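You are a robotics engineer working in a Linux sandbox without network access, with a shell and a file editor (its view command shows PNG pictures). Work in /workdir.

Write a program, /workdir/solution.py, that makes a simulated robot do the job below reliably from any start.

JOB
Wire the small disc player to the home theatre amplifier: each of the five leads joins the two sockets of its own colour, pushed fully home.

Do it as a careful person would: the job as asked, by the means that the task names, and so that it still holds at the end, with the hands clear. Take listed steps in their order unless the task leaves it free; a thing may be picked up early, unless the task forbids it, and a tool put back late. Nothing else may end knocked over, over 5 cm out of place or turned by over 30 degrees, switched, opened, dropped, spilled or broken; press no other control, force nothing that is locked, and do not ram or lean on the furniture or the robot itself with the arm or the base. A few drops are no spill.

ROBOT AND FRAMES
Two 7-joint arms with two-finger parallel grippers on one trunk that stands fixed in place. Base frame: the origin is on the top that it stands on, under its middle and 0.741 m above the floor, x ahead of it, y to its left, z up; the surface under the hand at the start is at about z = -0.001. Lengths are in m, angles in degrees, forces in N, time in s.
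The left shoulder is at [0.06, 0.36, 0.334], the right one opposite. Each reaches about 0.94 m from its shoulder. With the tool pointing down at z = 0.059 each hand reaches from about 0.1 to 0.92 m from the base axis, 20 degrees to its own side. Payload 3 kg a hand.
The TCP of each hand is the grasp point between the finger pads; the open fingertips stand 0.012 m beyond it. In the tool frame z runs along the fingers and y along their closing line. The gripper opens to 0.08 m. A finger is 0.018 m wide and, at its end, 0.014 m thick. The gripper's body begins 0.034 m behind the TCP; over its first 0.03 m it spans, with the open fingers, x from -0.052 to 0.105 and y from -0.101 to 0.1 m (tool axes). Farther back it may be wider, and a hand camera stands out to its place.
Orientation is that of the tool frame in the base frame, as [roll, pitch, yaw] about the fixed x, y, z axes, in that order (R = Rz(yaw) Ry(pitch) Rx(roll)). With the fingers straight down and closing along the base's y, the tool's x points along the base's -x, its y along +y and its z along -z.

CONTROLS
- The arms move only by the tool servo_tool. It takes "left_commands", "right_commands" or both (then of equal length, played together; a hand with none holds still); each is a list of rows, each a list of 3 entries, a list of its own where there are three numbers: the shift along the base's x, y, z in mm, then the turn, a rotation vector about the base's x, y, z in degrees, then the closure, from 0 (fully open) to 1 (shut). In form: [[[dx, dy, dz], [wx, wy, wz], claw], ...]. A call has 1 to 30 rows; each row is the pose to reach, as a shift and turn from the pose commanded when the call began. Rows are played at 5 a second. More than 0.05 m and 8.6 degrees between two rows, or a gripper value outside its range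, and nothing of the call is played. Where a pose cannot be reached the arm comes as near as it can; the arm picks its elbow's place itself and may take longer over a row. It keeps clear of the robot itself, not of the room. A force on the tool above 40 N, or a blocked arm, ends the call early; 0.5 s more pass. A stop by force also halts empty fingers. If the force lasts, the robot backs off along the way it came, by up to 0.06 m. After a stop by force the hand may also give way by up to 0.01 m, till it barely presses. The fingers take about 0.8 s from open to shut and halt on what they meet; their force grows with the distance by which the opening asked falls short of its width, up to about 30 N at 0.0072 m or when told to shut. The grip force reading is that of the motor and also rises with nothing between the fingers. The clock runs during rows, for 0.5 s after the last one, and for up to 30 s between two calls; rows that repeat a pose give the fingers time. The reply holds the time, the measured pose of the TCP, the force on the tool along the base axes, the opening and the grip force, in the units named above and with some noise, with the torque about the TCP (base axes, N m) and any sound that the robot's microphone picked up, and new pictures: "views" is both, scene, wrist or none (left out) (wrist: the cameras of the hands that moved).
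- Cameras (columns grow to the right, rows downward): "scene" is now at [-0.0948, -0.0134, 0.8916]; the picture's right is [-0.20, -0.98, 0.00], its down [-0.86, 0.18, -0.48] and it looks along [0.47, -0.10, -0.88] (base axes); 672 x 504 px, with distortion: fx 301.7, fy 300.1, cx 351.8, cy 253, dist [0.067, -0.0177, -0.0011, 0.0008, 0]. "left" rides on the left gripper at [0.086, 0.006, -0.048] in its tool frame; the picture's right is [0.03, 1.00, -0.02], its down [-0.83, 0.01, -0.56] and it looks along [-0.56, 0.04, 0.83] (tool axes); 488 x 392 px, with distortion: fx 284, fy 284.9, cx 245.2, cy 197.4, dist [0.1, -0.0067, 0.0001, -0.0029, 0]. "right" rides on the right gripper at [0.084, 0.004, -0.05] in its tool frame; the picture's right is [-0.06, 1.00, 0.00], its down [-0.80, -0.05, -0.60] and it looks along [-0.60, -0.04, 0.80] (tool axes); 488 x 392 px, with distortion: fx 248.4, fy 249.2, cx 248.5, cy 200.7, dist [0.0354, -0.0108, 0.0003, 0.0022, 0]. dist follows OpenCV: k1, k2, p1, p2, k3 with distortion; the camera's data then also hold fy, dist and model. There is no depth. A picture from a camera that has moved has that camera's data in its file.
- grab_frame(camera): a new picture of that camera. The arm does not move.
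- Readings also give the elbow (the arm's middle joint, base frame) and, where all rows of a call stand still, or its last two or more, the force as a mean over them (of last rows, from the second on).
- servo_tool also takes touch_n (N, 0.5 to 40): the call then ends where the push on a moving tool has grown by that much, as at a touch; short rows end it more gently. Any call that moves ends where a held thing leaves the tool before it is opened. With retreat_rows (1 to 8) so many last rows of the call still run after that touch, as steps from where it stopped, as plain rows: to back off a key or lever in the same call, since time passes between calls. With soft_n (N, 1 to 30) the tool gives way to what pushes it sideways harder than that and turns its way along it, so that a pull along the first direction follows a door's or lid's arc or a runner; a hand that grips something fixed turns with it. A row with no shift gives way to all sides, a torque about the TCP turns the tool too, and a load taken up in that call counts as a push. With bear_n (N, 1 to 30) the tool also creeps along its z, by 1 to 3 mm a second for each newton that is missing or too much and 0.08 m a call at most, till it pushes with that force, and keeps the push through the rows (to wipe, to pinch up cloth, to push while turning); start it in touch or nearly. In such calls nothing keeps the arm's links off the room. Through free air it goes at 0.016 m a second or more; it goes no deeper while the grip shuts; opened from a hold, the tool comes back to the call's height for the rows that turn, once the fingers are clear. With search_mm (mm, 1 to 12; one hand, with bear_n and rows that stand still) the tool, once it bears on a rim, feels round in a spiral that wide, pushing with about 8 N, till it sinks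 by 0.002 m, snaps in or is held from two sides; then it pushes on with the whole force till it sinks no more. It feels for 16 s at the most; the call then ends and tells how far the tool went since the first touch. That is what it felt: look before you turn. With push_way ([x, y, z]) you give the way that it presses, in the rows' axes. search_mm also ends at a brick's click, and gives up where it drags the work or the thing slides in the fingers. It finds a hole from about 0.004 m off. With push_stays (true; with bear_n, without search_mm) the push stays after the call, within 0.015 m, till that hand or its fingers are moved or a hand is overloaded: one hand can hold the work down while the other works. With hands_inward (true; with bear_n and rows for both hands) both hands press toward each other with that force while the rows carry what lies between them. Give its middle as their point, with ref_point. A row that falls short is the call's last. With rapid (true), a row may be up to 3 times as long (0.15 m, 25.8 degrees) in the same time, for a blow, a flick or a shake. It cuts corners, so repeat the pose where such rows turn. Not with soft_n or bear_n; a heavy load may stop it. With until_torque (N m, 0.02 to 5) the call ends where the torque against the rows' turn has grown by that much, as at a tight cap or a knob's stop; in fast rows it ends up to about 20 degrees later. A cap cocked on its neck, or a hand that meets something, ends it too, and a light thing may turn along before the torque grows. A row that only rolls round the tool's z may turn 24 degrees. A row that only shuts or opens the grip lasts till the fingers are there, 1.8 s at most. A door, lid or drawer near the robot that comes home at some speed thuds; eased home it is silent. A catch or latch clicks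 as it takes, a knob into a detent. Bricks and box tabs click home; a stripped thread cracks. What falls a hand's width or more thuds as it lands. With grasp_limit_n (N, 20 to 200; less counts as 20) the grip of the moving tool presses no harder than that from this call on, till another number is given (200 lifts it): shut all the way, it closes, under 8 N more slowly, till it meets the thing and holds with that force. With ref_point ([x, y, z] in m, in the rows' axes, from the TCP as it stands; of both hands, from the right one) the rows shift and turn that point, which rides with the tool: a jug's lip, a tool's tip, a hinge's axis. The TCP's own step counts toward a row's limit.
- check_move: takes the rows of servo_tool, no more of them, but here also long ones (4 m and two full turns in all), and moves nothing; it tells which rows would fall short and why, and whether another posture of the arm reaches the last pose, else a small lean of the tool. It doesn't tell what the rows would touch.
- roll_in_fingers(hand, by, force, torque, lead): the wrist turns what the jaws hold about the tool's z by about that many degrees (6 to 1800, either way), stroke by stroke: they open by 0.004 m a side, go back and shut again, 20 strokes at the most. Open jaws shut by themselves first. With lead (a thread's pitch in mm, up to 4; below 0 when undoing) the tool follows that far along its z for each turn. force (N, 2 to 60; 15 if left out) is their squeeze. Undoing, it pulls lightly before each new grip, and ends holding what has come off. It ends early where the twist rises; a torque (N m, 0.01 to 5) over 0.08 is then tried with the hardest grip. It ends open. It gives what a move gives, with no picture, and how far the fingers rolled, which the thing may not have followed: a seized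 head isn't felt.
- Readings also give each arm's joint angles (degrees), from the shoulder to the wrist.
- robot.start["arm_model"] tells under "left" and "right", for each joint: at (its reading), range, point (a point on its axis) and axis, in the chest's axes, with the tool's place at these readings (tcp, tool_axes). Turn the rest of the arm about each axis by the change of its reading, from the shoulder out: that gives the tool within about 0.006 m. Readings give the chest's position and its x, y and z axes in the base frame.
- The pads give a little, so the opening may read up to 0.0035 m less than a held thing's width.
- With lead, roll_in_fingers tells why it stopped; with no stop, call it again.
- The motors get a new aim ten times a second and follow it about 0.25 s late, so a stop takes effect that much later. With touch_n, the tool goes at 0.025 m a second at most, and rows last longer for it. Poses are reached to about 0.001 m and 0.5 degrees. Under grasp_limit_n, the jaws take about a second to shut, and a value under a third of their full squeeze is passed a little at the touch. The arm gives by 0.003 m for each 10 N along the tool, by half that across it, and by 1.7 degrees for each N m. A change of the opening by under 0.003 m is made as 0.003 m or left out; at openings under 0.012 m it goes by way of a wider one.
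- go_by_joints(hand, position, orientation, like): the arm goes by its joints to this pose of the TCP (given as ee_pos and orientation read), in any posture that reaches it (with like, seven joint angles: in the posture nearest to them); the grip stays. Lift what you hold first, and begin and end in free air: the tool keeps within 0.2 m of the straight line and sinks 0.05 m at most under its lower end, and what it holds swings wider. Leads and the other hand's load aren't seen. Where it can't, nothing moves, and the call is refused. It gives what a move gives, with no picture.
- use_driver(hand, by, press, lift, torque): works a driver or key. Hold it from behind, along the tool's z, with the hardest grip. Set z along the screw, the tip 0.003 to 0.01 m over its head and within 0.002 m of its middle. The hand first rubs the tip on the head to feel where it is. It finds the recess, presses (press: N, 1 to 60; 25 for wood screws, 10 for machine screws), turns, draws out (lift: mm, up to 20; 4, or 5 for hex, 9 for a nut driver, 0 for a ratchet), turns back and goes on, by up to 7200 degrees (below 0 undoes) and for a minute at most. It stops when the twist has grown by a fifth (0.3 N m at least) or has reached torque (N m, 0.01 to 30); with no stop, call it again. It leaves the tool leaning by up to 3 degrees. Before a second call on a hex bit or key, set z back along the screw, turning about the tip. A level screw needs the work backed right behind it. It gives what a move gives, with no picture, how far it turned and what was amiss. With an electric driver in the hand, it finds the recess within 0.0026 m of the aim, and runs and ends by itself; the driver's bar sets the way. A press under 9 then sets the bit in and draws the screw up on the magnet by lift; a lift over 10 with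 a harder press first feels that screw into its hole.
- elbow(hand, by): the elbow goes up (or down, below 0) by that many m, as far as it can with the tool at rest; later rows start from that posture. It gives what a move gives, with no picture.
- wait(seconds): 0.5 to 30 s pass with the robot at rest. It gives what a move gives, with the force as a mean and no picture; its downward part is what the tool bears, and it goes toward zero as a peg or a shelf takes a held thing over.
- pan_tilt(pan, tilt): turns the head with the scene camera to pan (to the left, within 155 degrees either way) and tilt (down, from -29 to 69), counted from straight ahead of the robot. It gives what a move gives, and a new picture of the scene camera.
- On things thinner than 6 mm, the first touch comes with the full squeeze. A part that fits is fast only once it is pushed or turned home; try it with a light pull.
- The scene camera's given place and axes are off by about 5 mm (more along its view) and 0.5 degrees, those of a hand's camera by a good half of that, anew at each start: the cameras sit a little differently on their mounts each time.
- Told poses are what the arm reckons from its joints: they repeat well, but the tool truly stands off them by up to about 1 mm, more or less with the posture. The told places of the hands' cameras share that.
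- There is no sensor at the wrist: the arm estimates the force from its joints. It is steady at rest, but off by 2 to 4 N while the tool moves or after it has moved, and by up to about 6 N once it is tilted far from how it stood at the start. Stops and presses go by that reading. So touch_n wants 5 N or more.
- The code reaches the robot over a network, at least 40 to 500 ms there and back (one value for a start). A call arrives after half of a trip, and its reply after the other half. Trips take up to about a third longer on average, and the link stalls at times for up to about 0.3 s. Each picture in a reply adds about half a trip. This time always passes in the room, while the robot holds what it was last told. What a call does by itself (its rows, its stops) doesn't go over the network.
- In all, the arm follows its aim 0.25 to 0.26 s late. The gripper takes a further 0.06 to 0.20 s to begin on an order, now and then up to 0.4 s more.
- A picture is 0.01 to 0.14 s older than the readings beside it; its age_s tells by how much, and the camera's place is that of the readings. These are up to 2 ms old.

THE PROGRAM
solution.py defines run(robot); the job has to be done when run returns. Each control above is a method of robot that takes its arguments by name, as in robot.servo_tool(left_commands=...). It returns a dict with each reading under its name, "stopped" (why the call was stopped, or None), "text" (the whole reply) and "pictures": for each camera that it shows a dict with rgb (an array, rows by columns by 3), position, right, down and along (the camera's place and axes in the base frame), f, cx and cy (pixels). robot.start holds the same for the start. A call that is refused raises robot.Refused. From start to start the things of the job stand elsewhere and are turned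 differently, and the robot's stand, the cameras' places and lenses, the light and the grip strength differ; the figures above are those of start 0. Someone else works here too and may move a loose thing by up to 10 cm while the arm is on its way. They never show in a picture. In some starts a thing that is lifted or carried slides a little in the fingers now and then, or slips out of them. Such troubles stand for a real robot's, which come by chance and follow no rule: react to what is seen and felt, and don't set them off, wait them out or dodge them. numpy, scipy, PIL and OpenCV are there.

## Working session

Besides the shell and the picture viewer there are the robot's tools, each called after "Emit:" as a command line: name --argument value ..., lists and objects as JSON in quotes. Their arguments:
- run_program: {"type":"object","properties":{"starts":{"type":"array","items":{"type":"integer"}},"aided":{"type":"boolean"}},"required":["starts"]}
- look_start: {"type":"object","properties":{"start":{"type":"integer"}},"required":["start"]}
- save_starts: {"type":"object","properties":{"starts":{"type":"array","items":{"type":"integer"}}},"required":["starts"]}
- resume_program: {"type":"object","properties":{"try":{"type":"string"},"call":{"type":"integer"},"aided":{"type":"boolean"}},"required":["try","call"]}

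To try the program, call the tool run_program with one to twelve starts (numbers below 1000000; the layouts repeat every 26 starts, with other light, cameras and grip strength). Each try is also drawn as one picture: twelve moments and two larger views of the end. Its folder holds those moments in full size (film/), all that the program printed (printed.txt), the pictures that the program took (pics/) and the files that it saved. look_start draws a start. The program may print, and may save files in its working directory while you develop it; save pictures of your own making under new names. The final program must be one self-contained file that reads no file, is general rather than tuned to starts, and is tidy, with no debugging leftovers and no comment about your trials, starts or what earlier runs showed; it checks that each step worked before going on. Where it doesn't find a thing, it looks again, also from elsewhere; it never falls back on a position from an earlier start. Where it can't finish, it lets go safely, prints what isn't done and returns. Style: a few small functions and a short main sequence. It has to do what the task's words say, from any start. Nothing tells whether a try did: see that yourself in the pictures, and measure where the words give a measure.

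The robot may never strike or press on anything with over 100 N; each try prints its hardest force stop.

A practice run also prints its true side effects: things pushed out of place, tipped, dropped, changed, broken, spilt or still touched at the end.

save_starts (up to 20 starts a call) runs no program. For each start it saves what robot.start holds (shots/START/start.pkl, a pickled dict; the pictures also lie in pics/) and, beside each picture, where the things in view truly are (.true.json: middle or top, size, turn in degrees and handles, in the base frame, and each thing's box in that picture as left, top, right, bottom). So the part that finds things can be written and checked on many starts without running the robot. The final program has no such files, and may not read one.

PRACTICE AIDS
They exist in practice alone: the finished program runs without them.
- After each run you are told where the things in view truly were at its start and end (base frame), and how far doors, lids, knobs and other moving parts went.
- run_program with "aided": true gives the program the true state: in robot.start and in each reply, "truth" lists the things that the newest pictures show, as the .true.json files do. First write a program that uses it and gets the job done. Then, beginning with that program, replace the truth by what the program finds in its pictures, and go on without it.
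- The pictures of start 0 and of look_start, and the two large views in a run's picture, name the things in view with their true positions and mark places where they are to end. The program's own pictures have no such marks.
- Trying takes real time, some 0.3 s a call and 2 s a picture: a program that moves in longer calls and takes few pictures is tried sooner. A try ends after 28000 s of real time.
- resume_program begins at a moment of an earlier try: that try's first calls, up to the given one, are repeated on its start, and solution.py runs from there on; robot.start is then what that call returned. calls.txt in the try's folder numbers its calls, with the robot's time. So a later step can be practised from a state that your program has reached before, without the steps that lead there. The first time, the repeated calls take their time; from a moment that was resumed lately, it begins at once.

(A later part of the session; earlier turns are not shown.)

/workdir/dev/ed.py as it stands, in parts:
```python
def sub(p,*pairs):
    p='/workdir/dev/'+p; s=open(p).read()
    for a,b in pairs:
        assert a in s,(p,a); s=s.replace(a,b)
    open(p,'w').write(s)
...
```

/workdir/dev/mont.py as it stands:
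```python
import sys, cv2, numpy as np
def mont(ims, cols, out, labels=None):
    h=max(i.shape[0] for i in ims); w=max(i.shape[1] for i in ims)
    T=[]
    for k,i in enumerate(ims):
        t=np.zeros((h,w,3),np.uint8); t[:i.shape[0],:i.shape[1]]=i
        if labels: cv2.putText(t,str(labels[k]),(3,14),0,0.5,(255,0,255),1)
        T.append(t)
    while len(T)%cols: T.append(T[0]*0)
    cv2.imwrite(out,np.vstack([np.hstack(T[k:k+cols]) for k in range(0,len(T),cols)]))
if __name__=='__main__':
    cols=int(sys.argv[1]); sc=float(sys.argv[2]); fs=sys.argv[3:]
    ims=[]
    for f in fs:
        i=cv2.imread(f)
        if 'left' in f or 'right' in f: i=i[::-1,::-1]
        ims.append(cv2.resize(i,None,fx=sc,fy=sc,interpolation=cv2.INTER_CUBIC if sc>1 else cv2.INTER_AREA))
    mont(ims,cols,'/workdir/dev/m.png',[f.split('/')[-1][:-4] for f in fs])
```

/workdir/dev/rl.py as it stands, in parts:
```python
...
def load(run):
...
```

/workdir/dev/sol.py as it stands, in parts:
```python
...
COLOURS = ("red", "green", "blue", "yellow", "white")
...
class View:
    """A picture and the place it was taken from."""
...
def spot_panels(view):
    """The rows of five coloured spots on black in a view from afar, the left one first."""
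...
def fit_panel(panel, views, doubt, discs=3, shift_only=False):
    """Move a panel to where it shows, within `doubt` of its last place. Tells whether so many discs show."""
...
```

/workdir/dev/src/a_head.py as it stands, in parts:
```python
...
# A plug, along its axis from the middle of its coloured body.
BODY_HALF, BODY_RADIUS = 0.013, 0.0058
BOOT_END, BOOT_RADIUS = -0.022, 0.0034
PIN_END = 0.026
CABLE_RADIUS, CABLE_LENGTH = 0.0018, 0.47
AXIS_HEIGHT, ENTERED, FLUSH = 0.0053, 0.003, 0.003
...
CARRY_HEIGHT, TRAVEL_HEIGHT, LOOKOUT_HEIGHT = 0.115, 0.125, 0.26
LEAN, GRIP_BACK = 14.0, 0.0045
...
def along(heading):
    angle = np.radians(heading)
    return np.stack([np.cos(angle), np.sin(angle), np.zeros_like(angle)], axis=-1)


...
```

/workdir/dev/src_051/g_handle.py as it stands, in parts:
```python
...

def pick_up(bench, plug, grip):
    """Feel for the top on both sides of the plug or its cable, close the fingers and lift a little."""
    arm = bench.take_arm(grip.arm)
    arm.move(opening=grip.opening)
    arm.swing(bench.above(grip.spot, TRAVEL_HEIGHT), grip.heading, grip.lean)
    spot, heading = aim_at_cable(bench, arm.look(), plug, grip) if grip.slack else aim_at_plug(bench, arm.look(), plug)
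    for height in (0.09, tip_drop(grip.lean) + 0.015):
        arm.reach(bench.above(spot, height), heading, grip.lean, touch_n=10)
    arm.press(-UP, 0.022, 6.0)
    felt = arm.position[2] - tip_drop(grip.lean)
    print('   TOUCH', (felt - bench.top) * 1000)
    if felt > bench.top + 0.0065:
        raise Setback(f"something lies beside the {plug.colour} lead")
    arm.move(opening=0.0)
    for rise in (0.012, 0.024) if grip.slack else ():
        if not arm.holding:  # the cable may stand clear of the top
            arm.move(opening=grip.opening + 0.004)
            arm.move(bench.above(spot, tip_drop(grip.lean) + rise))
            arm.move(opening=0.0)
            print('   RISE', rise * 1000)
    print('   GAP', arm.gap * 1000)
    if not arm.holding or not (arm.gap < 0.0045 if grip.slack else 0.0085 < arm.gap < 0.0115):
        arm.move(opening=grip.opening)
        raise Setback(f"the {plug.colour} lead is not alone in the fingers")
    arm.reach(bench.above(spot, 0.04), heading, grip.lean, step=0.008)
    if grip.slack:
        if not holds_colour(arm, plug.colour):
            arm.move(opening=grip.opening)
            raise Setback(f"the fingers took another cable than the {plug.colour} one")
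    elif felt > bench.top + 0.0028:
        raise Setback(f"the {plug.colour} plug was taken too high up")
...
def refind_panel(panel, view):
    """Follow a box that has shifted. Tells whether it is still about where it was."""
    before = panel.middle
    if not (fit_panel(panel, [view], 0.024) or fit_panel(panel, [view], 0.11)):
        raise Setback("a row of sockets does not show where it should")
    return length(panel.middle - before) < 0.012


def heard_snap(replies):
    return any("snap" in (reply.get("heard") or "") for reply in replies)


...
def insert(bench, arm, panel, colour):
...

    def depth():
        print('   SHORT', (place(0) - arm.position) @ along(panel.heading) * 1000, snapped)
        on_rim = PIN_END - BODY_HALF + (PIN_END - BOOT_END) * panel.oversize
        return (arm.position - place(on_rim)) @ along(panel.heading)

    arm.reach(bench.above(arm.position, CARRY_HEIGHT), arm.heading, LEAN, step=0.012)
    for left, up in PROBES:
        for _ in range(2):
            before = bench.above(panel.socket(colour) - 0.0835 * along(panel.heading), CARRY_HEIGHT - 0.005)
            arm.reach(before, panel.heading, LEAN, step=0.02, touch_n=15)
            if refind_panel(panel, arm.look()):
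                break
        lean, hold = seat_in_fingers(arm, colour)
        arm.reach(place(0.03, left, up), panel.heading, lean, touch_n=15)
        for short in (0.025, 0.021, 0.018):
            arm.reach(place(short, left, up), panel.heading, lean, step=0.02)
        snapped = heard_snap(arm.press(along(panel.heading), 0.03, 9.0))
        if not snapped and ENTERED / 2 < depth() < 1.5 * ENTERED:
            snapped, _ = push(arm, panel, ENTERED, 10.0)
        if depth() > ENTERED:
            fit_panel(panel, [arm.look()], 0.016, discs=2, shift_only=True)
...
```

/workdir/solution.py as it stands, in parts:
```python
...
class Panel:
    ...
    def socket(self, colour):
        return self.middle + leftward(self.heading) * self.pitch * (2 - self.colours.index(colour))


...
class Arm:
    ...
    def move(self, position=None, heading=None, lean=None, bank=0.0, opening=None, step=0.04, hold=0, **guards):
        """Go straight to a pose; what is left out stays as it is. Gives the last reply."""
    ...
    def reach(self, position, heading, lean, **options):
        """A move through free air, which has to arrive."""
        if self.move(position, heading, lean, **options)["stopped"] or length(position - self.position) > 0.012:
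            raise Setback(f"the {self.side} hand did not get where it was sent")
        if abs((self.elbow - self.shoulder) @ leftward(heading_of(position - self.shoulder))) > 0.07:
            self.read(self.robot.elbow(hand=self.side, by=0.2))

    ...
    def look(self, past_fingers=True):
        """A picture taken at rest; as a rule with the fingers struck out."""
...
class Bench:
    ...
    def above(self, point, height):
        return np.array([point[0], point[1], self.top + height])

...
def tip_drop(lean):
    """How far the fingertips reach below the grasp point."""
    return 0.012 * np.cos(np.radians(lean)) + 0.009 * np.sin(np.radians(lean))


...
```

```bash
cd /workdir/dev && python3 - <<'E'
from ed import *
sub('src/a_head.py',('''BODY_HALF, BODY_RADIUS = 0.013, 0.0058
''','''BODY_HALF, PIN_END = 0.013, 0.026
'''),('''PIN_END = 0.026
CABLE''','CABLE'))
sub('src/g_handle.py',('''    arm.move(opening=0.0)
    for rise in (0.012, 0.024) if grip.slack else ():
        if not arm.holding:  # the cable may stand clear of the top
            arm.move(opening=grip.opening + 0.004)
            arm.move(bench.above(spot, tip_drop(grip.lean) + rise))
            arm.move(opening=0.0)
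            print('   RISE', rise * 1000)
    print('   GAP', arm.gap * 1000)
    if not arm.holding or not (arm.gap < 0.0045 if grip.slack else 0.0085 < arm.gap < 0.0115):
''','''    if not pinch(bench, arm, grip, spot):
'''),('''def pick_up(bench, plug, grip):''','''def pinch(bench, arm, grip, spot):
    """Shut the fingers, higher up if a cable stands clear of the top. Tells whether they hold the right width."""
    arm.move(opening=0.0)
    for rise in (0.012, 0.024) if grip.slack else ():
        if not arm.holding:
            arm.move(opening=grip.opening + 0.004)
            arm.move(bench.above(spot, tip_drop(grip.lean) + rise))
            arm.move(opening=0.0)
            print('   RISE', rise * 1000)
    print('   GAP', arm.gap * 1000)
    return arm.holding and (arm.gap < 0.0045 if grip.slack else 0.0085 < arm.gap < 0.0115)


def pick_up(bench, plug, grip):'''),('''        for _ in range(2):
            before = bench.above(panel.socket(colour) - 0.0835 * along(panel.heading), CARRY_HEIGHT - 0.005)
            arm.reach(before, panel.heading, LEAN, step=0.02, touch_n=15)
            if refind_panel(panel, arm.look()):
                break
''','''        carry_to(bench, arm, panel, colour)
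'''),('''def heard_snap(replies):''','''def carry_to(bench, arm, panel, colour):
    """Bring the held plug before its socket, wherever the box now stands."""
    for _ in range(2):
        before = bench.above(panel.socket(colour) - 0.0835 * along(panel.heading), CARRY_HEIGHT - 0.005)
        arm.reach(before, panel.heading, LEAN, step=0.02, touch_n=15)
        if refind_panel(panel, arm.look()):
            return


def heard_snap(replies):'''))
E
./build.sh; cd ..; wc -l solution.py; awk 'length>120{print FILENAME": "FNR": "length}' solution.py; python3 -c "
import runpy; m=runpy.run_path('solution.py'); print(m['PIN_END'],m['BODY_HALF'])"; grep -c "print(" solution.py; diff <(cat dev/src_051/*.py) <(cat dev/src/*.py) | grep -c '^[<>]'; md5sum solution.py; cp solution.py dev/final_052.py
```

```text
1235 solution.py
0.026 0.013
3
47
2c34e546a76328f8d99d6f7998010091  solution.py
```

Emit:
run_program --starts '[154,155,156,157,159,160,163,165,167,169,171,177]'

```text
start 154: the program ran to its end; ended at 1166 s after 673 calls; force stops 0; side effects: none; picture: runs/052_start154/film.png
truly, at the start (base frame, m): green signal lead middle [0.235, 0.199, -0.007]; green signal plug middle [0.365, 0.23, -0.003], turned 91.0 degrees; green signal plug middle [0.366, 0.172, -0.003], turned 91.0 degrees; white signal lead middle [0.195, 0.04, -0.005]; white signal plug middle [0.263, 0.083, -0.003], turned 164.0 degrees; white signal plug middle [0.331, 0.055, -0.003], turned 85.0 degrees; yellow signal lead middle [0.285, -0.038, -0.007]; yellow signal plug middle [0.407, 0.02, -0.003], turned 122.0 degrees; yellow signal plug middle [0.413, -0.043, -0.003], turned 84.0 degrees; red signal lead middle [0.291, -0.19, -0.007]; red signal plug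 middle [0.435, -0.149, -0.003], turned 89.0 degrees; red signal plug middle [0.374, -0.172, -0.003], turned 147.0 degrees; blue signal lead middle [0.297, -0.24, -0.005]; blue signal plug middle [0.456, -0.254, -0.003], turned 64.0 degrees; blue signal plug middle [0.36, -0.318, -0.003], turned 112.0 degrees; home theatre amplifier middle [0.586, -0.156, 0.041], turned -81.0 degrees
truly, at the end (base frame, m): green signal lead middle [0.382, -0.06, 0.022]; green signal plug middle [0.437, 0.116, 0.033], turned -80.0 degrees; green signal plug middle [0.488, -0.212, 0.033], turned -81.0 degrees; white signal lead middle [0.375, 0.016, 0.012]; white signal plug middle [0.476, -0.134, 0.033], turned 99.0 degrees; white signal plug middle [0.425, 0.195, 0.033], turned 100.0 degrees; yellow signal lead middle [0.351, -0.087, 0.009]; yellow signal plug middle [0.45, 0.038, 0.033], turned -82.0 degrees; yellow signal plug middle [0.482, -0.173, 0.033], turned 99.0 degrees; red signal lead middle [0.339, 0.016, 0.012]; red signal plug middle [0.431, 0.156, 0.033], turned 99.0 degrees; red signal plug middle [0.469, -0.095, 0.033], turned 99.0 degrees; blue signal lead middle [0.376, -0.097, 0.02]; blue signal plug middle [0.443, 0.077, 0.033], turned 98.0 degrees; blue signal plug middle [0.495, -0.251, 0.033], turned 99.0 degrees; home theatre amplifier middle [0.587, -0.156, 0.041], turned -81.0 degrees
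All ten plugs are home.

start 155: the program ran to its end; ended at 1370 s after 729 calls; force stops 0; side effects: none; picture: runs/052_start155/film.png
truly, at the start (base frame, m): green signal lead middle [0.266, 0.255, -0.006]; green signal plug middle [0.398, 0.26, -0.003], turned 79.0 degrees; green signal plug middle [0.388, 0.202, -0.003], turned 79.0 degrees; white signal lead middle [0.214, 0.15, -0.006]; white signal plug middle [0.348, 0.178, -0.003], turned 89.0 degrees; white signal plug middle [0.334, 0.108, -0.003], turned 58.0 degrees; yellow signal lead middle [0.302, 0.031, -0.006]; yellow signal plug middle [0.436, 0.055, -0.003], turned 79.0 degrees; yellow signal plug middle [0.425, -0.002, -0.003], turned 79.0 degrees; red signal lead middle [0.284, -0.166, -0.006]; red signal plug middle [0.339, -0.056, -0.003], turned 144.0 degrees; red signal plug middle [0.39, -0.071, -0.003], turned 139.0 degrees; blue signal lead middle [0.214, -0.214, -0.005]; blue signal plug middle [0.351, -0.187, -0.003], turned 68.0 degrees; blue signal plug middle [0.33, -0.262, -0.003], turned 100.0 degrees; home theatre amplifier middle [0.545, -0.179, 0.04], turned -100.0 degrees
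truly, at the end (base frame, m): green signal lead middle [0.37, -0.026, 0.015]; green signal plug middle [0.492, 0.113, 0.033], turned 81.0 degrees; green signal plug middle [0.438, -0.201, 0.033], turned 80.0 degrees; white signal lead middle [0.387, 0.038, 0.015]; white signal plug middle [0.505, 0.19, 0.032], turned 81.0 degrees; white signal plug middle [0.45, -0.124, 0.032], turned 80.0 degrees; yellow signal lead middle [0.345, -0.051, 0.007]; yellow signal plug middle [0.478, 0.036, 0.032], turned 81.0 degrees; yellow signal plug middle [0.444, -0.163, 0.032], turned 80.0 degrees; red signal lead middle [0.37, 0.048, 0.009]; red signal plug middle [0.499, 0.152, 0.032], turned 80.0 degrees; red signal plug middle [0.457, -0.086, 0.032], turned 81.0 degrees; blue signal lead middle [0.364, -0.068, 0.014]; blue signal plug middle [0.486, 0.075, 0.032], turned 81.0 degrees; blue signal plug middle [0.432, -0.24, 0.032], turned 80.0 degrees; home theatre amplifier middle [0.547, -0.18, 0.04], turned -99.0 degrees
Looking again: the left hand did not get where it was sent.
All ten plugs are home.

start 156: the program ran to its end; ended at 3200 s after 1698 calls; force stops 0; side effects: none; picture: runs/052_start156/film.png
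truly, at the start (base frame, m): green signal lead middle [0.305, 0.131, 0.002]; green signal plug middle [0.406, 0.216, 0.004], turned 117.0 degrees; green signal plug middle [0.432, 0.165, 0.004], turned 115.0 degrees; white signal lead middle [0.247, 0.046, 0.002]; white signal plug middle [0.364, 0.101, 0.004], turned 101.0 degrees; white signal plug middle [0.378, 0.057, 0.005], turned 107.0 degrees; yellow signal lead middle [0.289, 0.02, 0.002]; yellow signal plug middle [0.429, 0.016, 0.004], turned 76.0 degrees; yellow signal plug middle [0.398, -0.037, 0.004], turned 81.0 degrees; red signal lead middle [0.298, -0.092, 0.001]; red signal plug middle [0.434, -0.104, 0.004], turned 72.0 degrees; red signal plug middle [0.4, -0.177, 0.004], turned 74.0 degrees; blue signal lead middle [0.294, -0.355, 0.001]; blue signal plug middle [0.368, -0.275, 0.004], turned 95.0 degrees; blue signal plug middle [0.434, -0.303, 0.004], turned 120.0 degrees; small disc player middle [0.584, 0.094, 0.032], turned -92.0 degrees
truly, at the end (base frame, m): green signal lead middle [0.392, -0.064, 0.03]; green signal plug middle [0.47, -0.217, 0.038], turned -96.0 degrees; green signal plug middle [0.489, 0.096, 0.038], turned -91.0 degrees; white signal lead middle [0.386, 0.019, 0.019]; white signal plug middle [0.491, 0.171, 0.038], turned 89.0 degrees; white signal plug middle [0.477, -0.142, 0.038], turned 84.0 degrees; yellow signal lead middle [0.363, -0.072, 0.013]; yellow signal plug middle [0.487, 0.021, 0.038], turned 89.0 degrees; yellow signal plug middle [0.474, -0.18, 0.038], turned 84.0 degrees; red signal lead middle [0.392, 0.024, 0.027]; red signal plug middle [0.49, 0.133, 0.038], turned -91.0 degrees; red signal plug middle [0.481, -0.105, 0.038], turned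 85.0 degrees; blue signal lead middle [0.381, -0.094, 0.02]; blue signal plug middle [0.488, 0.058, 0.038], turned 89.0 degrees; blue signal plug middle [0.467, -0.255, 0.038], turned 84.0 degrees; home theatre amplifier middle [0.573, -0.189, 0.046], turned -95.0 degrees
Looking again: the red plug sits askew in the fingers.
Looking again: the green plug sits askew in the fingers.
Looking again: the green plug sits askew in the fingers.
Looking again: the green plug does not find its socket.
Looking again: the blue plug sits askew in the fingers.
Looking again: the blue plug sits askew in the fingers.
Looking again: the blue plug does not find its socket.
Looking again: the green plug does not find its socket.
Looking again: the green plug does not find its socket.
Looking again: the green plug does not find its socket.
Looking again: the green plug does not find its socket.
All ten plugs are home.

start 157: the program ran to its end; ended at 1033 s after 643 calls; force stops 0; side effects: none; picture: runs/052_start157/film.png
truly, at the start (base frame, m): green signal lead middle [0.333, 0.255, -0.006]; green signal plug middle [0.47, 0.243, -0.003], turned 83.0 degrees; green signal plug middle [0.447, 0.217, -0.003], turned 82.0 degrees; white signal lead middle [0.245, 0.099, -0.005]; white signal plug middle [0.4, 0.136, -0.003], turned 86.0 degrees; white signal plug middle [0.336, 0.016, -0.003], turned 87.0 degrees; yellow signal lead middle [0.309, 0.03, -0.006]; yellow signal plug middle [0.441, 0.026, -0.003], turned 76.0 degrees; yellow signal plug middle [0.427, -0.03, -0.003], turned 76.0 degrees; red signal lead middle [0.242, -0.131, -0.006]; red signal plug middle [0.319, -0.033, -0.003], turned 110.0 degrees; red signal plug middle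 [0.386, -0.116, -0.003], turned 98.0 degrees; blue signal lead middle [0.266, -0.315, -0.006]; blue signal plug middle [0.342, -0.245, -0.003], turned 107.0 degrees; blue signal plug middle [0.394, -0.245, -0.003], turned 143.0 degrees; small disc player middle [0.594, 0.113, 0.025], turned -99.0 degrees
truly, at the end (base frame, m): green signal lead middle [0.372, -0.007, 0.015]; green signal plug middle [0.497, 0.127, 0.032], turned 82.0 degrees; green signal plug middle [0.442, -0.178, 0.032], turned 78.0 degrees; white signal lead middle [0.387, 0.064, 0.012]; white signal plug middle [0.509, 0.203, 0.032], turned 82.0 degrees; white signal plug middle [0.458, -0.103, 0.032], turned 78.0 degrees; yellow signal lead middle [0.352, -0.02, 0.007]; yellow signal plug middle [0.486, 0.051, 0.032], turned 82.0 degrees; yellow signal plug middle [0.45, -0.141, 0.032], turned 78.0 degrees; red signal lead middle [0.372, 0.068, 0.01]; red signal plug middle [0.503, 0.165, 0.032], turned 82.0 degrees; red signal plug middle [0.465, -0.066, 0.032], turned 78.0 degrees; blue signal lead middle [0.364, -0.043, 0.015]; blue signal plug middle [0.492, 0.089, 0.032], turned 81.0 degrees; blue signal plug middle [0.434, -0.216, 0.032], turned 78.0 degrees; home theatre amplifier middle [0.55, -0.162, 0.04], turned -102.0 degrees
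All ten plugs are home.

start 159: the program ran to its end; ended at 1774 s after 1076 calls; force stops 0; side effects: none; picture: runs/052_start159/film.png
truly, at the start (base frame, m): green signal lead middle [0.204, -0.106, -0.003]; green signal plug middle [0.209, 0.017, -0.002], turned 177.0 degrees; green signal plug middle [0.255, 0.016, -0.002], turned 149.0 degrees; white signal lead middle [0.231, -0.128, -0.003]; white signal plug middle [0.321, -0.026, -0.002], turned 124.0 degrees; white signal plug middle [0.35, -0.076, -0.002], turned 121.0 degrees; yellow signal lead middle [0.319, -0.268, -0.004]; yellow signal plug middle [0.364, -0.143, -0.002], turned 148.0 degrees; yellow signal plug middle [0.414, -0.174, -0.002], turned 148.0 degrees; red signal lead middle [0.347, -0.286, 0.0]; red signal plug middle [0.487, -0.208, -0.002], turned 105.0 degrees; red signal plug middle [0.454, -0.331, -0.002], turned 104.0 degrees; blue signal lead middle [0.425, -0.396, -0.005]; blue signal plug middle [0.555, -0.36, -0.002], turned 108.0 degrees; blue signal plug middle [0.549, -0.394, -0.002], turned 99.0 degrees; small disc player middle [0.434, 0.074, 0.027], turned -56.0 degrees
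truly, at the end (base frame, m): green signal lead middle [0.392, -0.172, 0.019]; green signal plug middle [0.361, 0.024, 0.033], turned 125.0 degrees; green signal plug middle [0.551, -0.261, 0.033], turned 126.0 degrees; white signal lead middle [0.337, -0.102, 0.013]; white signal plug middle [0.316, 0.089, 0.033], turned 125.0 degrees; white signal plug middle [0.504, -0.197, 0.033], turned 126.0 degrees; yellow signal lead middle [0.37, -0.197, 0.006]; yellow signal plug middle [0.405, -0.04, 0.033], turned 125.0 degrees; yellow signal plug middle [0.527, -0.229, 0.033], turned 126.0 degrees; red signal lead middle [0.313, -0.105, 0.016]; red signal plug middle [0.338, 0.057, 0.033], turned 124.0 degrees; red signal plug middle [0.481, -0.166, 0.033], turned 126.0 degrees; blue signal lead middle [0.404, -0.2, 0.017]; blue signal plug middle [0.574, -0.292, 0.033], turned -54.0 degrees; blue signal plug middle [0.383, -0.008, 0.033], turned -55.0 degrees; home theatre amplifier middle [0.612, -0.167, 0.041], turned -54.0 degrees
Looking again: the red plug does not find its socket.
All ten plugs are home.

start 160: the program ran to its end; ended at 1160 s after 749 calls; force stops 0; side effects: none; picture: runs/052_start160/film.png
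truly, at the start (base frame, m): green signal lead middle [0.152, -0.04, 0.0]; green signal plug middle [0.185, 0.088, 0.003], turned 153.0 degrees; green signal plug middle [0.237, 0.062, 0.003], turned 153.0 degrees; white signal lead middle [0.196, -0.06, 0.002]; white signal plug middle [0.316, -0.015, 0.003], turned 75.0 degrees; white signal plug middle [0.329, -0.082, 0.003], turned 104.0 degrees; yellow signal lead middle [0.321, -0.282, 0.001]; yellow signal plug middle [0.347, -0.166, 0.003], turned 139.0 degrees; yellow signal plug middle [0.449, -0.201, 0.003], turned 123.0 degrees; red signal lead middle [0.354, -0.251, 0.0]; red signal plug middle [0.427, -0.133, 0.003], turned 130.0 degrees; red signal plug middle [0.482, -0.208, 0.003], turned 125.0 degrees; blue signal lead middle [0.43, -0.382, 0.0]; blue signal plug middle [0.507, -0.271, 0.003], turned 129.0 degrees; blue signal plug middle [0.544, -0.322, 0.003], turned 142.0 degrees; home theatre amplifier middle [0.627, -0.149, 0.045], turned -55.0 degrees
truly, at the end (base frame, m): green signal lead middle [0.401, -0.136, 0.019]; green signal plug middle [0.39, 0.053, 0.038], turned 122.0 degrees; green signal plug middle [0.566, -0.231, 0.038], turned 121.0 degrees; white signal lead middle [0.365, -0.07, 0.018]; white signal plug middle [0.35, 0.117, 0.038], turned 122.0 degrees; white signal plug middle [0.526, -0.167, 0.038], turned 122.0 degrees; yellow signal lead middle [0.389, -0.163, 0.012]; yellow signal plug middle [0.43, -0.012, 0.038], turned 122.0 degrees; yellow signal plug middle [0.547, -0.199, 0.038], turned 122.0 degrees; red signal lead middle [0.347, -0.086, 0.015]; red signal plug middle [0.37, 0.085, 0.038], turned 122.0 degrees; red signal plug middle [0.506, -0.134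, 0.038], turned 122.0 degrees; blue signal lead middle [0.422, -0.17, 0.018]; blue signal plug middle [0.41, 0.02, 0.038], turned 122.0 degrees; blue signal plug middle [0.587, -0.263, 0.038], turned 122.0 degrees; home theatre amplifier middle [0.632, -0.146, 0.045], turned -58.0 degrees
Looking again: the red lead is not alone in the fingers.
Looking again: the red lead is not alone in the fingers.
Looking again: the fingers took another cable than the red one.
Looking again: the fingers took another cable than the red one.
Looking again: the red lead is not alone in the fingers.
Looking again: the red plug was taken too high up.
All ten plugs are home.

start 163: the program ran to its end; ended at 1315 s after 782 calls; force stops 0; side effects: none; picture: runs/052_start163/film.png
truly, at the start (base frame, m): green signal lead middle [0.229, 0.121, -0.005]; green signal plug middle [0.334, 0.179, -0.003], turned 85.0 degrees; green signal plug middle [0.363, 0.145, -0.003], turned 128.0 degrees; white signal lead middle [0.276, 0.069, -0.006]; white signal plug middle [0.407, 0.093, -0.003], turned 88.0 degrees; white signal plug middle [0.405, 0.035, -0.003], turned 88.0 degrees; yellow signal lead middle [0.26, -0.105, -0.005]; yellow signal plug middle [0.365, -0.024, -0.003], turned 114.0 degrees; yellow signal plug middle [0.389, -0.076, -0.003], turned 115.0 degrees; red signal lead middle [0.285, -0.189, -0.003]; red signal plug middle [0.38, -0.177, -0.003], turned 68.0 degrees; red signal plug middle [0.434, -0.19, -0.003], turned 116.0 degrees; blue signal lead middle [0.289, -0.252, -0.004]; blue signal plug middle [0.41, -0.251, -0.003], turned 92.0 degrees; blue signal plug middle [0.421, -0.297, -0.003], turned 75.0 degrees; small disc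 player middle [0.582, 0.091, 0.026], turned -90.0 degrees
truly, at the end (base frame, m): green signal lead middle [0.384, -0.065, 0.014]; green signal plug middle [0.488, 0.092, 0.033], turned 89.0 degrees; green signal plug middle [0.478, -0.221, 0.032], turned 88.0 degrees; white signal lead middle [0.387, 0.017, 0.011]; white signal plug middle [0.489, 0.171, 0.033], turned 89.0 degrees; white signal plug middle [0.48, -0.143, 0.033], turned 88.0 degrees; yellow signal lead middle [0.365, -0.078, 0.007]; yellow signal plug middle [0.485, 0.014, 0.032], turned 89.0 degrees; yellow signal plug middle [0.479, -0.183, 0.033], turned 89.0 degrees; red signal lead middle [0.374, 0.007, 0.013]; red signal plug middle [0.488, 0.132, 0.033], turned 89.0 degrees; red signal plug middle [0.481, -0.104, 0.033], turned 89.0 degrees; blue signal lead middle [0.396, -0.1, 0.02]; blue signal plug middle [0.487, 0.053, 0.033], turned 90.0 degrees; blue signal plug middle [0.478, -0.261, 0.033], turned -95.0 degrees; home theatre amplifier middle [0.584, -0.185, 0.04], turned -91.0 degrees
All ten plugs are home.

start 165: the program ran to its end; ended at 2179 s after 1111 calls; force stops 0; side effects: none; picture: runs/052_start165/film.png
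truly, at the start (base frame, m): green signal lead middle [0.328, 0.275, 0.001]; green signal plug middle [0.459, 0.258, 0.004], turned 70.0 degrees; green signal plug middle [0.439, 0.204, 0.004], turned 70.0 degrees; white signal lead middle [0.307, 0.09, 0.001]; white signal plug middle [0.423, 0.11, 0.004], turned 86.0 degrees; white signal plug middle [0.442, 0.094, 0.004], turned 113.0 degrees; yellow signal lead middle [0.28, -0.05, 0.002]; yellow signal plug middle [0.389, 0.025, 0.004], turned 112.0 degrees; yellow signal plug middle [0.409, -0.029, 0.004], turned 114.0 degrees; red signal lead middle [0.235, -0.125, 0.003]; red signal plug middle [0.362, -0.146, 0.004], turned 70.0 degrees; red signal plug middle [0.354, -0.182, 0.004], turned 71.0 degrees; blue signal lead middle [0.214, -0.161, 0.002]; blue signal plug middle [0.325, -0.239, 0.004], turned 48.0 degrees; blue signal plug middle [0.287, -0.261, 0.004], turned 55.0 degrees; home theatre amplifier middle [0.521, -0.208, 0.046], turned -102.0 degrees
truly, at the end (base frame, m): green signal lead middle [0.4, -0.112, 0.03]; green signal plug middle [0.46, 0.052, 0.038], turned 106.0 degrees; green signal plug middle [0.416, -0.224, 0.038], turned 78.0 degrees; white signal lead middle [0.353, -0.012, 0.018]; white signal plug middle [0.44, 0.124, 0.038], turned 106.0 degrees; white signal plug middle [0.432, -0.15, 0.038], turned 78.0 degrees; yellow signal lead middle [0.36, -0.104, 0.025]; yellow signal plug middle [0.481, -0.02, 0.038], turned 106.0 degrees; yellow signal plug middle [0.424, -0.187, 0.038], turned -103.0 degrees; red signal lead middle [0.403, -0.047, 0.026]; red signal plug middle [0.45, 0.088, 0.038], turned 105.0 degrees; red signal plug middle [0.439, -0.114, 0.038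], turned -102.0 degrees; blue signal lead middle [0.413, -0.119, 0.024]; blue signal plug middle [0.408, -0.26, 0.038], turned -102.0 degrees; blue signal plug middle [0.47, 0.016, 0.038], turned 105.0 degrees; home theatre amplifier middle [0.521, -0.208, 0.046], turned -102.0 degrees
Looking again: the red plug sits askew in the fingers.
Looking again: the fingers took another cable than the red one.
Looking again: the yellow plug does not find its socket.
All ten plugs are home.

start 167: the program ran to its end; ended at 1476 s after 905 calls; force stops 0; side effects: none; picture: runs/052_start167/film.png
truly, at the start (base frame, m): green signal lead middle [0.313, 0.317, -0.005]; green signal plug middle [0.424, 0.353, -0.002], turned 75.0 degrees; green signal plug middle [0.451, 0.3, -0.002], turned 74.0 degrees; white signal lead middle [0.24, 0.173, -0.005]; white signal plug middle [0.368, 0.138, -0.002], turned 45.0 degrees; white signal plug middle [0.315, 0.053, -0.002], turned 55.0 degrees; yellow signal lead middle [0.322, -0.023, -0.005]; yellow signal plug middle [0.387, 0.086, -0.002], turned 166.0 degrees; yellow signal plug middle [0.464, -0.006, -0.002], turned 120.0 degrees; red signal lead middle [0.252, -0.099, -0.005]; red signal plug middle [0.379, -0.089, -0.002], turned 83.0 degrees; red signal plug middle [0.374, -0.15, -0.002], turned 62.0 degrees; blue signal lead middle [0.336, -0.254, -0.005]; blue signal plug middle [0.414, -0.175, -0.002], turned 99.0 degrees; blue signal plug middle [0.475, -0.21, -0.002], turned 124.0 degrees; small disc player middle [0.552, 0.186, 0.026], turned -108.0 degrees
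truly, at the end (base frame, m): green signal lead middle [0.404, 0.005, 0.017]; green signal plug middle [0.49, 0.179, 0.032], turned 92.0 degrees; green signal plug middle [0.491, -0.164, 0.032], turned 95.0 degrees; white signal lead middle [0.399, 0.081, 0.013]; white signal plug middle [0.488, 0.254, 0.032], turned 92.0 degrees; white signal plug middle [0.484, -0.089, 0.032], turned 95.0 degrees; yellow signal lead middle [0.378, 0.0, 0.007]; yellow signal plug middle [0.492, 0.105, 0.032], turned 92.0 degrees; yellow signal plug middle [0.488, -0.127, 0.032], turned 95.0 degrees; red signal lead middle [0.378, 0.08, 0.01]; red signal plug middle [0.489, 0.217, 0.032], turned 92.0 degrees; red signal plug middle [0.48, -0.052, 0.032], turned 95.0 degrees; blue signal lead middle [0.407, -0.035, 0.02]; blue signal plug middle [0.495, -0.201, 0.032], turned -85.0 degrees; blue signal plug middle [0.491, 0.142, 0.032], turned -88.0 degrees; home theatre amplifier middle [0.587, -0.117, 0.04], turned -84.0 degrees
All ten plugs are home.

start 169: the program ran to its end; ended at 1516 s after 893 calls; force stops 0; side effects: none; picture: runs/052_start169/film.png
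truly, at the start (base frame, m): green signal lead middle [0.214, 0.159, -0.004]; green signal plug middle [0.302, 0.26, -0.001], turned 139.0 degrees; green signal plug middle [0.333, 0.191, -0.001], turned 154.0 degrees; white signal lead middle [0.266, 0.097, -0.004]; white signal plug middle [0.374, 0.158, -0.001], turned 106.0 degrees; white signal plug middle [0.409, 0.084, -0.001], turned 85.0 degrees; yellow signal lead middle [0.3, -0.046, -0.004]; yellow signal plug middle [0.384, 0.001, 0.0], turned 83.0 degrees; yellow signal plug middle [0.425, 0.025, -0.001], turned 140.0 degrees; red signal lead middle [0.337, -0.146, -0.003]; red signal plug middle [0.461, -0.066, -0.001], turned 114.0 degrees; red signal plug middle [0.458, -0.152, -0.001], turned 113.0 degrees; blue signal lead middle [0.322, -0.229, -0.003]; blue signal plug middle [0.456, -0.216, -0.001], turned 133.0 degrees; blue signal plug middle [0.418, -0.223, 0.0], turned 119.0 degrees; small disc player middle [0.535, 0.174, 0.028], turned -78.0 degrees
truly, at the end (base frame, m): green signal lead middle [0.408, -0.04, 0.022]; green signal plug middle [0.444, 0.152, 0.034], turned 102.0 degrees; green signal plug middle [0.504, -0.178, 0.034], turned 102.0 degrees; white signal lead middle [0.37, 0.047, 0.012]; white signal plug middle [0.429, 0.228, 0.034], turned 102.0 degrees; white signal plug middle [0.489, -0.102, 0.034], turned 101.0 degrees; yellow signal lead middle [0.386, -0.047, 0.013]; yellow signal plug middle [0.459, 0.076, 0.034], turned -78.0 degrees; yellow signal plug middle [0.496, -0.14, 0.034], turned -79.0 degrees; red signal lead middle [0.393, 0.013, 0.025]; red signal plug middle [0.436, 0.19, 0.034], turned 101.0 degrees; red signal plug middle [0.481, -0.064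, 0.034], turned -77.0 degrees; blue signal lead middle [0.421, -0.058, 0.034]; blue signal plug middle [0.452, 0.114, 0.034], turned -77.0 degrees; blue signal plug middle [0.511, -0.216, 0.035], turned 120.0 degrees; home theatre amplifier middle [0.597, -0.12, 0.042], turned -79.0 degrees
Looking again: something lies beside the blue lead.
All ten plugs are home.

start 171: the program ran to its end; ended at 1440 s after 782 calls; force stops 0; side effects: none; picture: runs/052_start171/film.png
truly, at the start (base frame, m): green signal lead middle [0.274, -0.015, -0.004]; green signal plug middle [0.362, 0.086, -0.001], turned 126.0 degrees; green signal plug middle [0.395, 0.037, -0.001], turned 126.0 degrees; white signal lead middle [0.284, -0.097, -0.003]; white signal plug middle [0.396, -0.031, -0.001], turned 111.0 degrees; white signal plug middle [0.42, -0.084, -0.001], turned 105.0 degrees; yellow signal lead middle [0.293, -0.148, -0.005]; yellow signal plug middle [0.428, -0.131, -0.001], turned 93.0 degrees; yellow signal plug middle [0.416, -0.188, -0.001], turned 85.0 degrees; red signal lead middle [0.354, -0.292, -0.005]; red signal plug middle [0.457, -0.233, -0.001], turned 90.0 degrees; red signal plug middle [0.499, -0.312, -0.001], turned 69.0 degrees; blue signal lead middle [0.422, -0.525, -0.005]; blue signal plug middle [0.467, -0.426, -0.001], turned 129.0 degrees; blue signal plug middle [0.545, -0.435, -0.001], turned 119.0 degrees; small disc player middle [0.57, -0.007, 0.028], turned -77.0 degrees
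truly, at the end (base frame, m): green signal lead middle [0.44, -0.206, 0.028]; green signal plug middle [0.541, -0.352, 0.035], turned 103.0 degrees; green signal plug middle [0.467, -0.03, 0.035], turned 104.0 degrees; white signal lead middle [0.397, -0.136, 0.014]; white signal plug middle [0.449, 0.048, 0.035], turned 103.0 degrees; white signal plug middle [0.523, -0.274, 0.035], turned 103.0 degrees; yellow signal lead middle [0.394, -0.237, 0.009]; yellow signal plug middle [0.485, -0.108, 0.035], turned 103.0 degrees; yellow signal plug middle [0.532, -0.313, 0.035], turned 103.0 degrees; red signal lead middle [0.382, -0.148, 0.012]; red signal plug middle [0.458, 0.009, 0.035], turned 103.0 degrees; red signal plug middle [0.514, -0.235, 0.035], turned 103.0 degrees; blue signal lead middle [0.421, -0.252, 0.017]; blue signal plug middle [0.476, -0.069, 0.035], turned 103.0 degrees; blue signal plug middle [0.55, -0.391, 0.035], turned 103.0 degrees; home theatre amplifier middle [0.636, -0.289, 0.043], turned -77.0 degrees
Looking again: the red plug was taken too high up.
All ten plugs are home.

start 177: the program ran to its end; ended at 1189 s after 670 calls; force stops 0; side effects: none; picture: runs/052_start177/film.png
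truly, at the start (base frame, m): green signal lead middle [0.166, 0.132, -0.007]; green signal plug middle [0.26, 0.163, -0.004], turned 68.0 degrees; green signal plug middle [0.316, 0.108, -0.004], turned 102.0 degrees; white signal lead middle [0.251, -0.004, -0.005]; white signal plug middle [0.357, 0.088, -0.004], turned 124.0 degrees; white signal plug middle [0.366, 0.035, -0.004], turned 114.0 degrees; yellow signal lead middle [0.304, -0.074, -0.007]; yellow signal plug middle [0.426, -0.024, -0.004], turned 100.0 degrees; yellow signal plug middle [0.436, -0.082, -0.004], turned 100.0 degrees; red signal lead middle [0.327, -0.16, -0.007]; red signal plug middle [0.464, -0.147, -0.004], turned 128.0 degrees; red signal plug middle [0.42, -0.142, -0.004], turned 130.0 degrees; blue signal lead middle [0.321, -0.304, -0.007]; blue signal plug middle [0.416, -0.299, -0.004], turned 81.0 degrees; blue signal plug middle [0.472, -0.329, -0.004], turned 88.0 degrees; small disc player middle [0.555, 0.089, 0.024], turned -79.0 degrees
truly, at the end (base frame, m): green signal lead middle [0.411, -0.105, 0.018]; green signal plug middle [0.477, 0.074, 0.031], turned 101.0 degrees; green signal plug middle [0.516, -0.271, 0.03], turned 104.0 degrees; white signal lead middle [0.397, -0.038, 0.011]; white signal plug middle [0.463, 0.149, 0.031], turned 102.0 degrees; white signal plug middle [0.497, -0.197, 0.031], turned 104.0 degrees; yellow signal lead middle [0.389, -0.131, 0.004]; yellow signal plug middle [0.492, -0.002, 0.031], turned 101.0 degrees; yellow signal plug middle [0.507, -0.234, 0.031], turned 105.0 degrees; red signal lead middle [0.409, -0.034, 0.021]; red signal plug middle [0.47, 0.112, 0.031], turned -78.0 degrees; red signal plug middle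 [0.487, -0.16, 0.031], turned 105.0 degrees; blue signal lead middle [0.421, -0.15, 0.012]; blue signal plug middle [0.485, 0.036, 0.031], turned 102.0 degrees; blue signal plug middle [0.526, -0.309, 0.031], turned 104.0 degrees; home theatre amplifier middle [0.606, -0.208, 0.038], turned -76.0 degrees
All ten plugs are home.
```

```bash
cd /workdir/runs && grep -c "does not find its socket" 04[46]*/log.txt 051*/log.txt 035*/log.txt | grep -v ":0"; ls 052_start165 ; ls 052_start165/pics | wc -l; ls 052_start165/pics | head -8; cat 052_start165/pics/$(ls 052_start165/pics | grep json | sed -n 8p) | head -c 700
```

```text
044_start124/log.txt:1
035_start107/log.txt:1
calls.txt
film
film.png
pics
printed.txt
solution.py
394
000_left.json
000_left.png
000_right.json
000_right.png
000_scene.json
000_scene.png
007_left.json
007_left.png
{"position": [0.3477, 0.1818, 0.3429], "right": [0.1789, 0.983, -0.0419], "down": [0.9574, -0.1641, 0.2377], "along": [0.2268, -0.0827, -0.9705], "f": 243.1, "cx": 248.9, "cy": 186.4, "fy": 242.9, "dist": [0.0533, -0.008, -0.0002, 0.0007, 0], "model": "radial", "age_s": 0.032}
```

View /workdir/runs/052_start165/film.png

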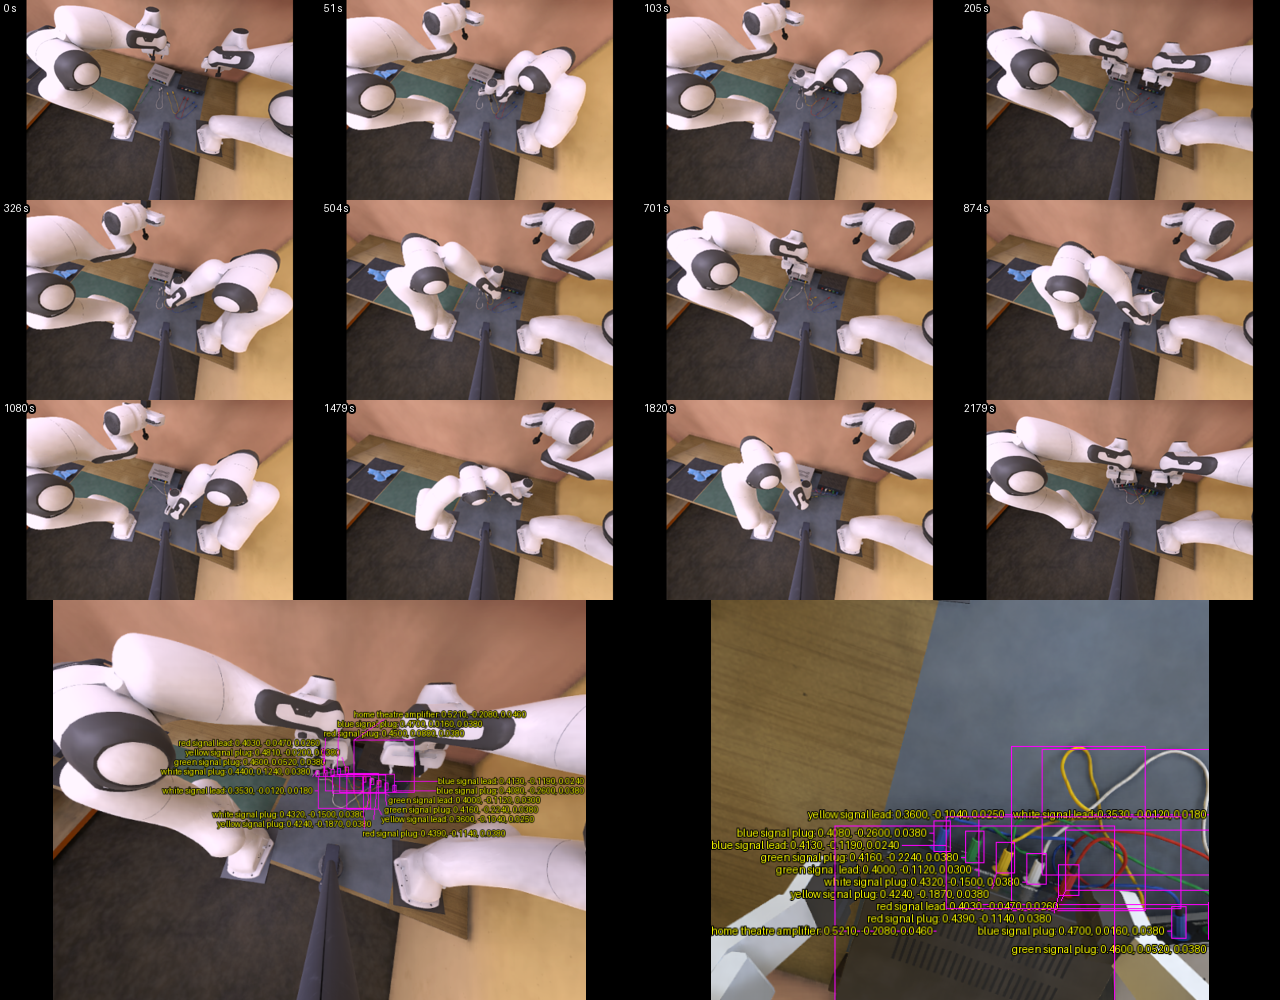

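```bash
cd /workdir/dev && cat > t44.py <<'E'
# t44.py RUN: track the player through the survey pictures of a run without log
import sys,glob,json,re,cv2,numpy as np
from sol import *
def pics(run):
    out=[]
    for j in glob.glob(f'/workdir/runs/{run}/pics/*.json'):
        k,c=re.match(r'(\d+)_(\w+)',j.split('/')[-1]).groups(); out.append((int(k),c,json.load(open(j)),j[:-4]+'png'))
    return sorted(out,key=lambda x:x[0])
def view(p): return View({**p[2],'rgb':cv2.imread(p[3])[:,:,::-1]})
if __name__=='__main__':
  for run in sys.argv[1:]:
    P=pics(run); pan=spot_panels(view([p for p in P if p[1]=='scene'][0]))[0]
    pan.colours=('white','red','green','blue','yellow'); pan.filled=set(COLOURS); last=None; print(run,end=': ')
    for p in P:
        if p[1]=='left' and p[0] and p[2]['position'][2]>0.3:
            v=view(p); ok=fit_panel(pan,[v],0.012) or fit_panel(pan,[v],0.11)
            now=np.array([*pan.middle[:2]*100,pan.heading])
            if last is None or np.abs((now-last)/(1,1,3)).max()>1: print(p[0],np.round(now,1),'' if ok else '?',end=' '); last=now
    print()
E
python3 t44.py 052_start165
```

```text
052_start165: 23 [ 51.2  14.3 -17.6]  97 [ 52.4  13.2 -11. ]  1121 [45.3  5.  12.7]  1164 [47.3  5.3 15.3]  
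```

```bash
cd /workdir/dev && cat > t45.py <<'E'
# t45.py RUN a b cols scale
import sys,cv2
from t44 import *
from mont import mont
run=sys.argv[1]; a,b,c=map(int,sys.argv[2:5]); s=float(sys.argv[5])
P=[p for p in pics(run) if a<=p[0]<=b and p[1]!='scene']
mont([cv2.resize(cv2.imread(p[3]),None,fx=s,fy=s,interpolation=cv2.INTER_AREA) for p in P],c,'m.png',[f'{p[0]}{p[1][0]}' for p in P])
E
python3 - <<'E'
from t44 import *
print([(p[0],p[1][0],round(p[2]['position'][2],2)) for p in pics('052_start165') if 1060<p[0]<1170])
E
python3 t45.py 052_start165 1075 1125 4 0.7
```

```text
[(1063, 'l', 0.14), (1065, 'l', 0.14), (1074, 'l', 0.14), (1076, 'l', 0.14), (1085, 'l', 0.14), (1087, 'l', 0.14), (1096, 'l', 0.14), (1098, 'l', 0.14), (1121, 'l', 0.34), (1123, 'r', 0.34), (1128, 'l', 0.15), (1138, 'l', 0.14), (1140, 'l', 0.14), (1148, 'l', 0.04), (1160, 'l', 0.17), (1164, 'l', 0.34), (1166, 'r', 0.34)]
```

View /workdir/dev/m.png

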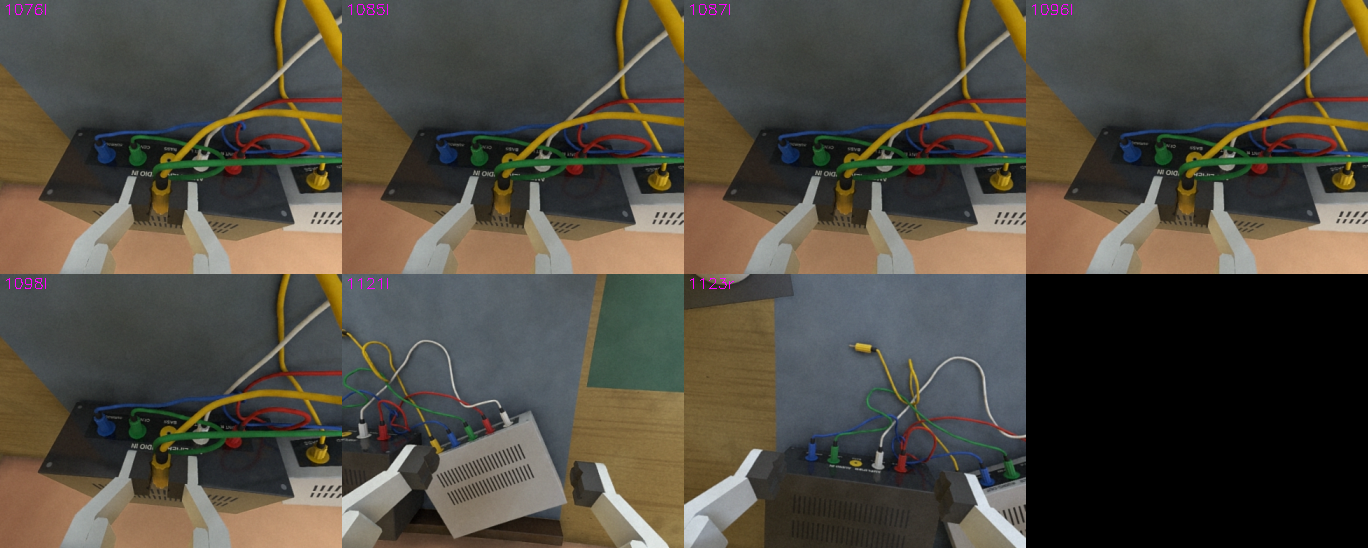

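```bash
cd /workdir/dev && python3 - <<'E'
from t44 import *
for run in ('052_start156','052_start159'):
    P=pics(run); G=[[]]
    for p in P[3:]:
        if p[2]['position'][2]>0.3:
            if G[-1]: G.append([])
        else: G[-1].append(p)
    print(run,[(g[0][0],g[0][1][0],len(g)) for g in G if len(g)>6])
E
```

```text
052_start156 [(674, 'l', 17), (827, 'l', 7), (984, 'r', 17), (1149, 'r', 17), (1271, 'r', 17), (1392, 'r', 17), (1511, 'r', 17)]
052_start159 [(381, 'l', 19)]
```

```bash
cd /workdir/dev && python3 - <<'E'
from t44 import *
from mont import mont
ims=[];lab=[]
for run,ks in (('052_start156',(674,984,1149,1392)),('052_start159',(381,))):
    P=pics(run)
    for k in ks:
        i=[p[0] for p in P].index(k)
        for p in (P[i],P[i+2],P[i+4],P[i+16]):
            ims.append(cv2.imread(p[3])[70:340,70:420]); lab.append(f'{run[-3:]} {p[0]}{p[1][0]}')
mont(ims,4,'m.png',lab)
E
```

```text
(no output)
```

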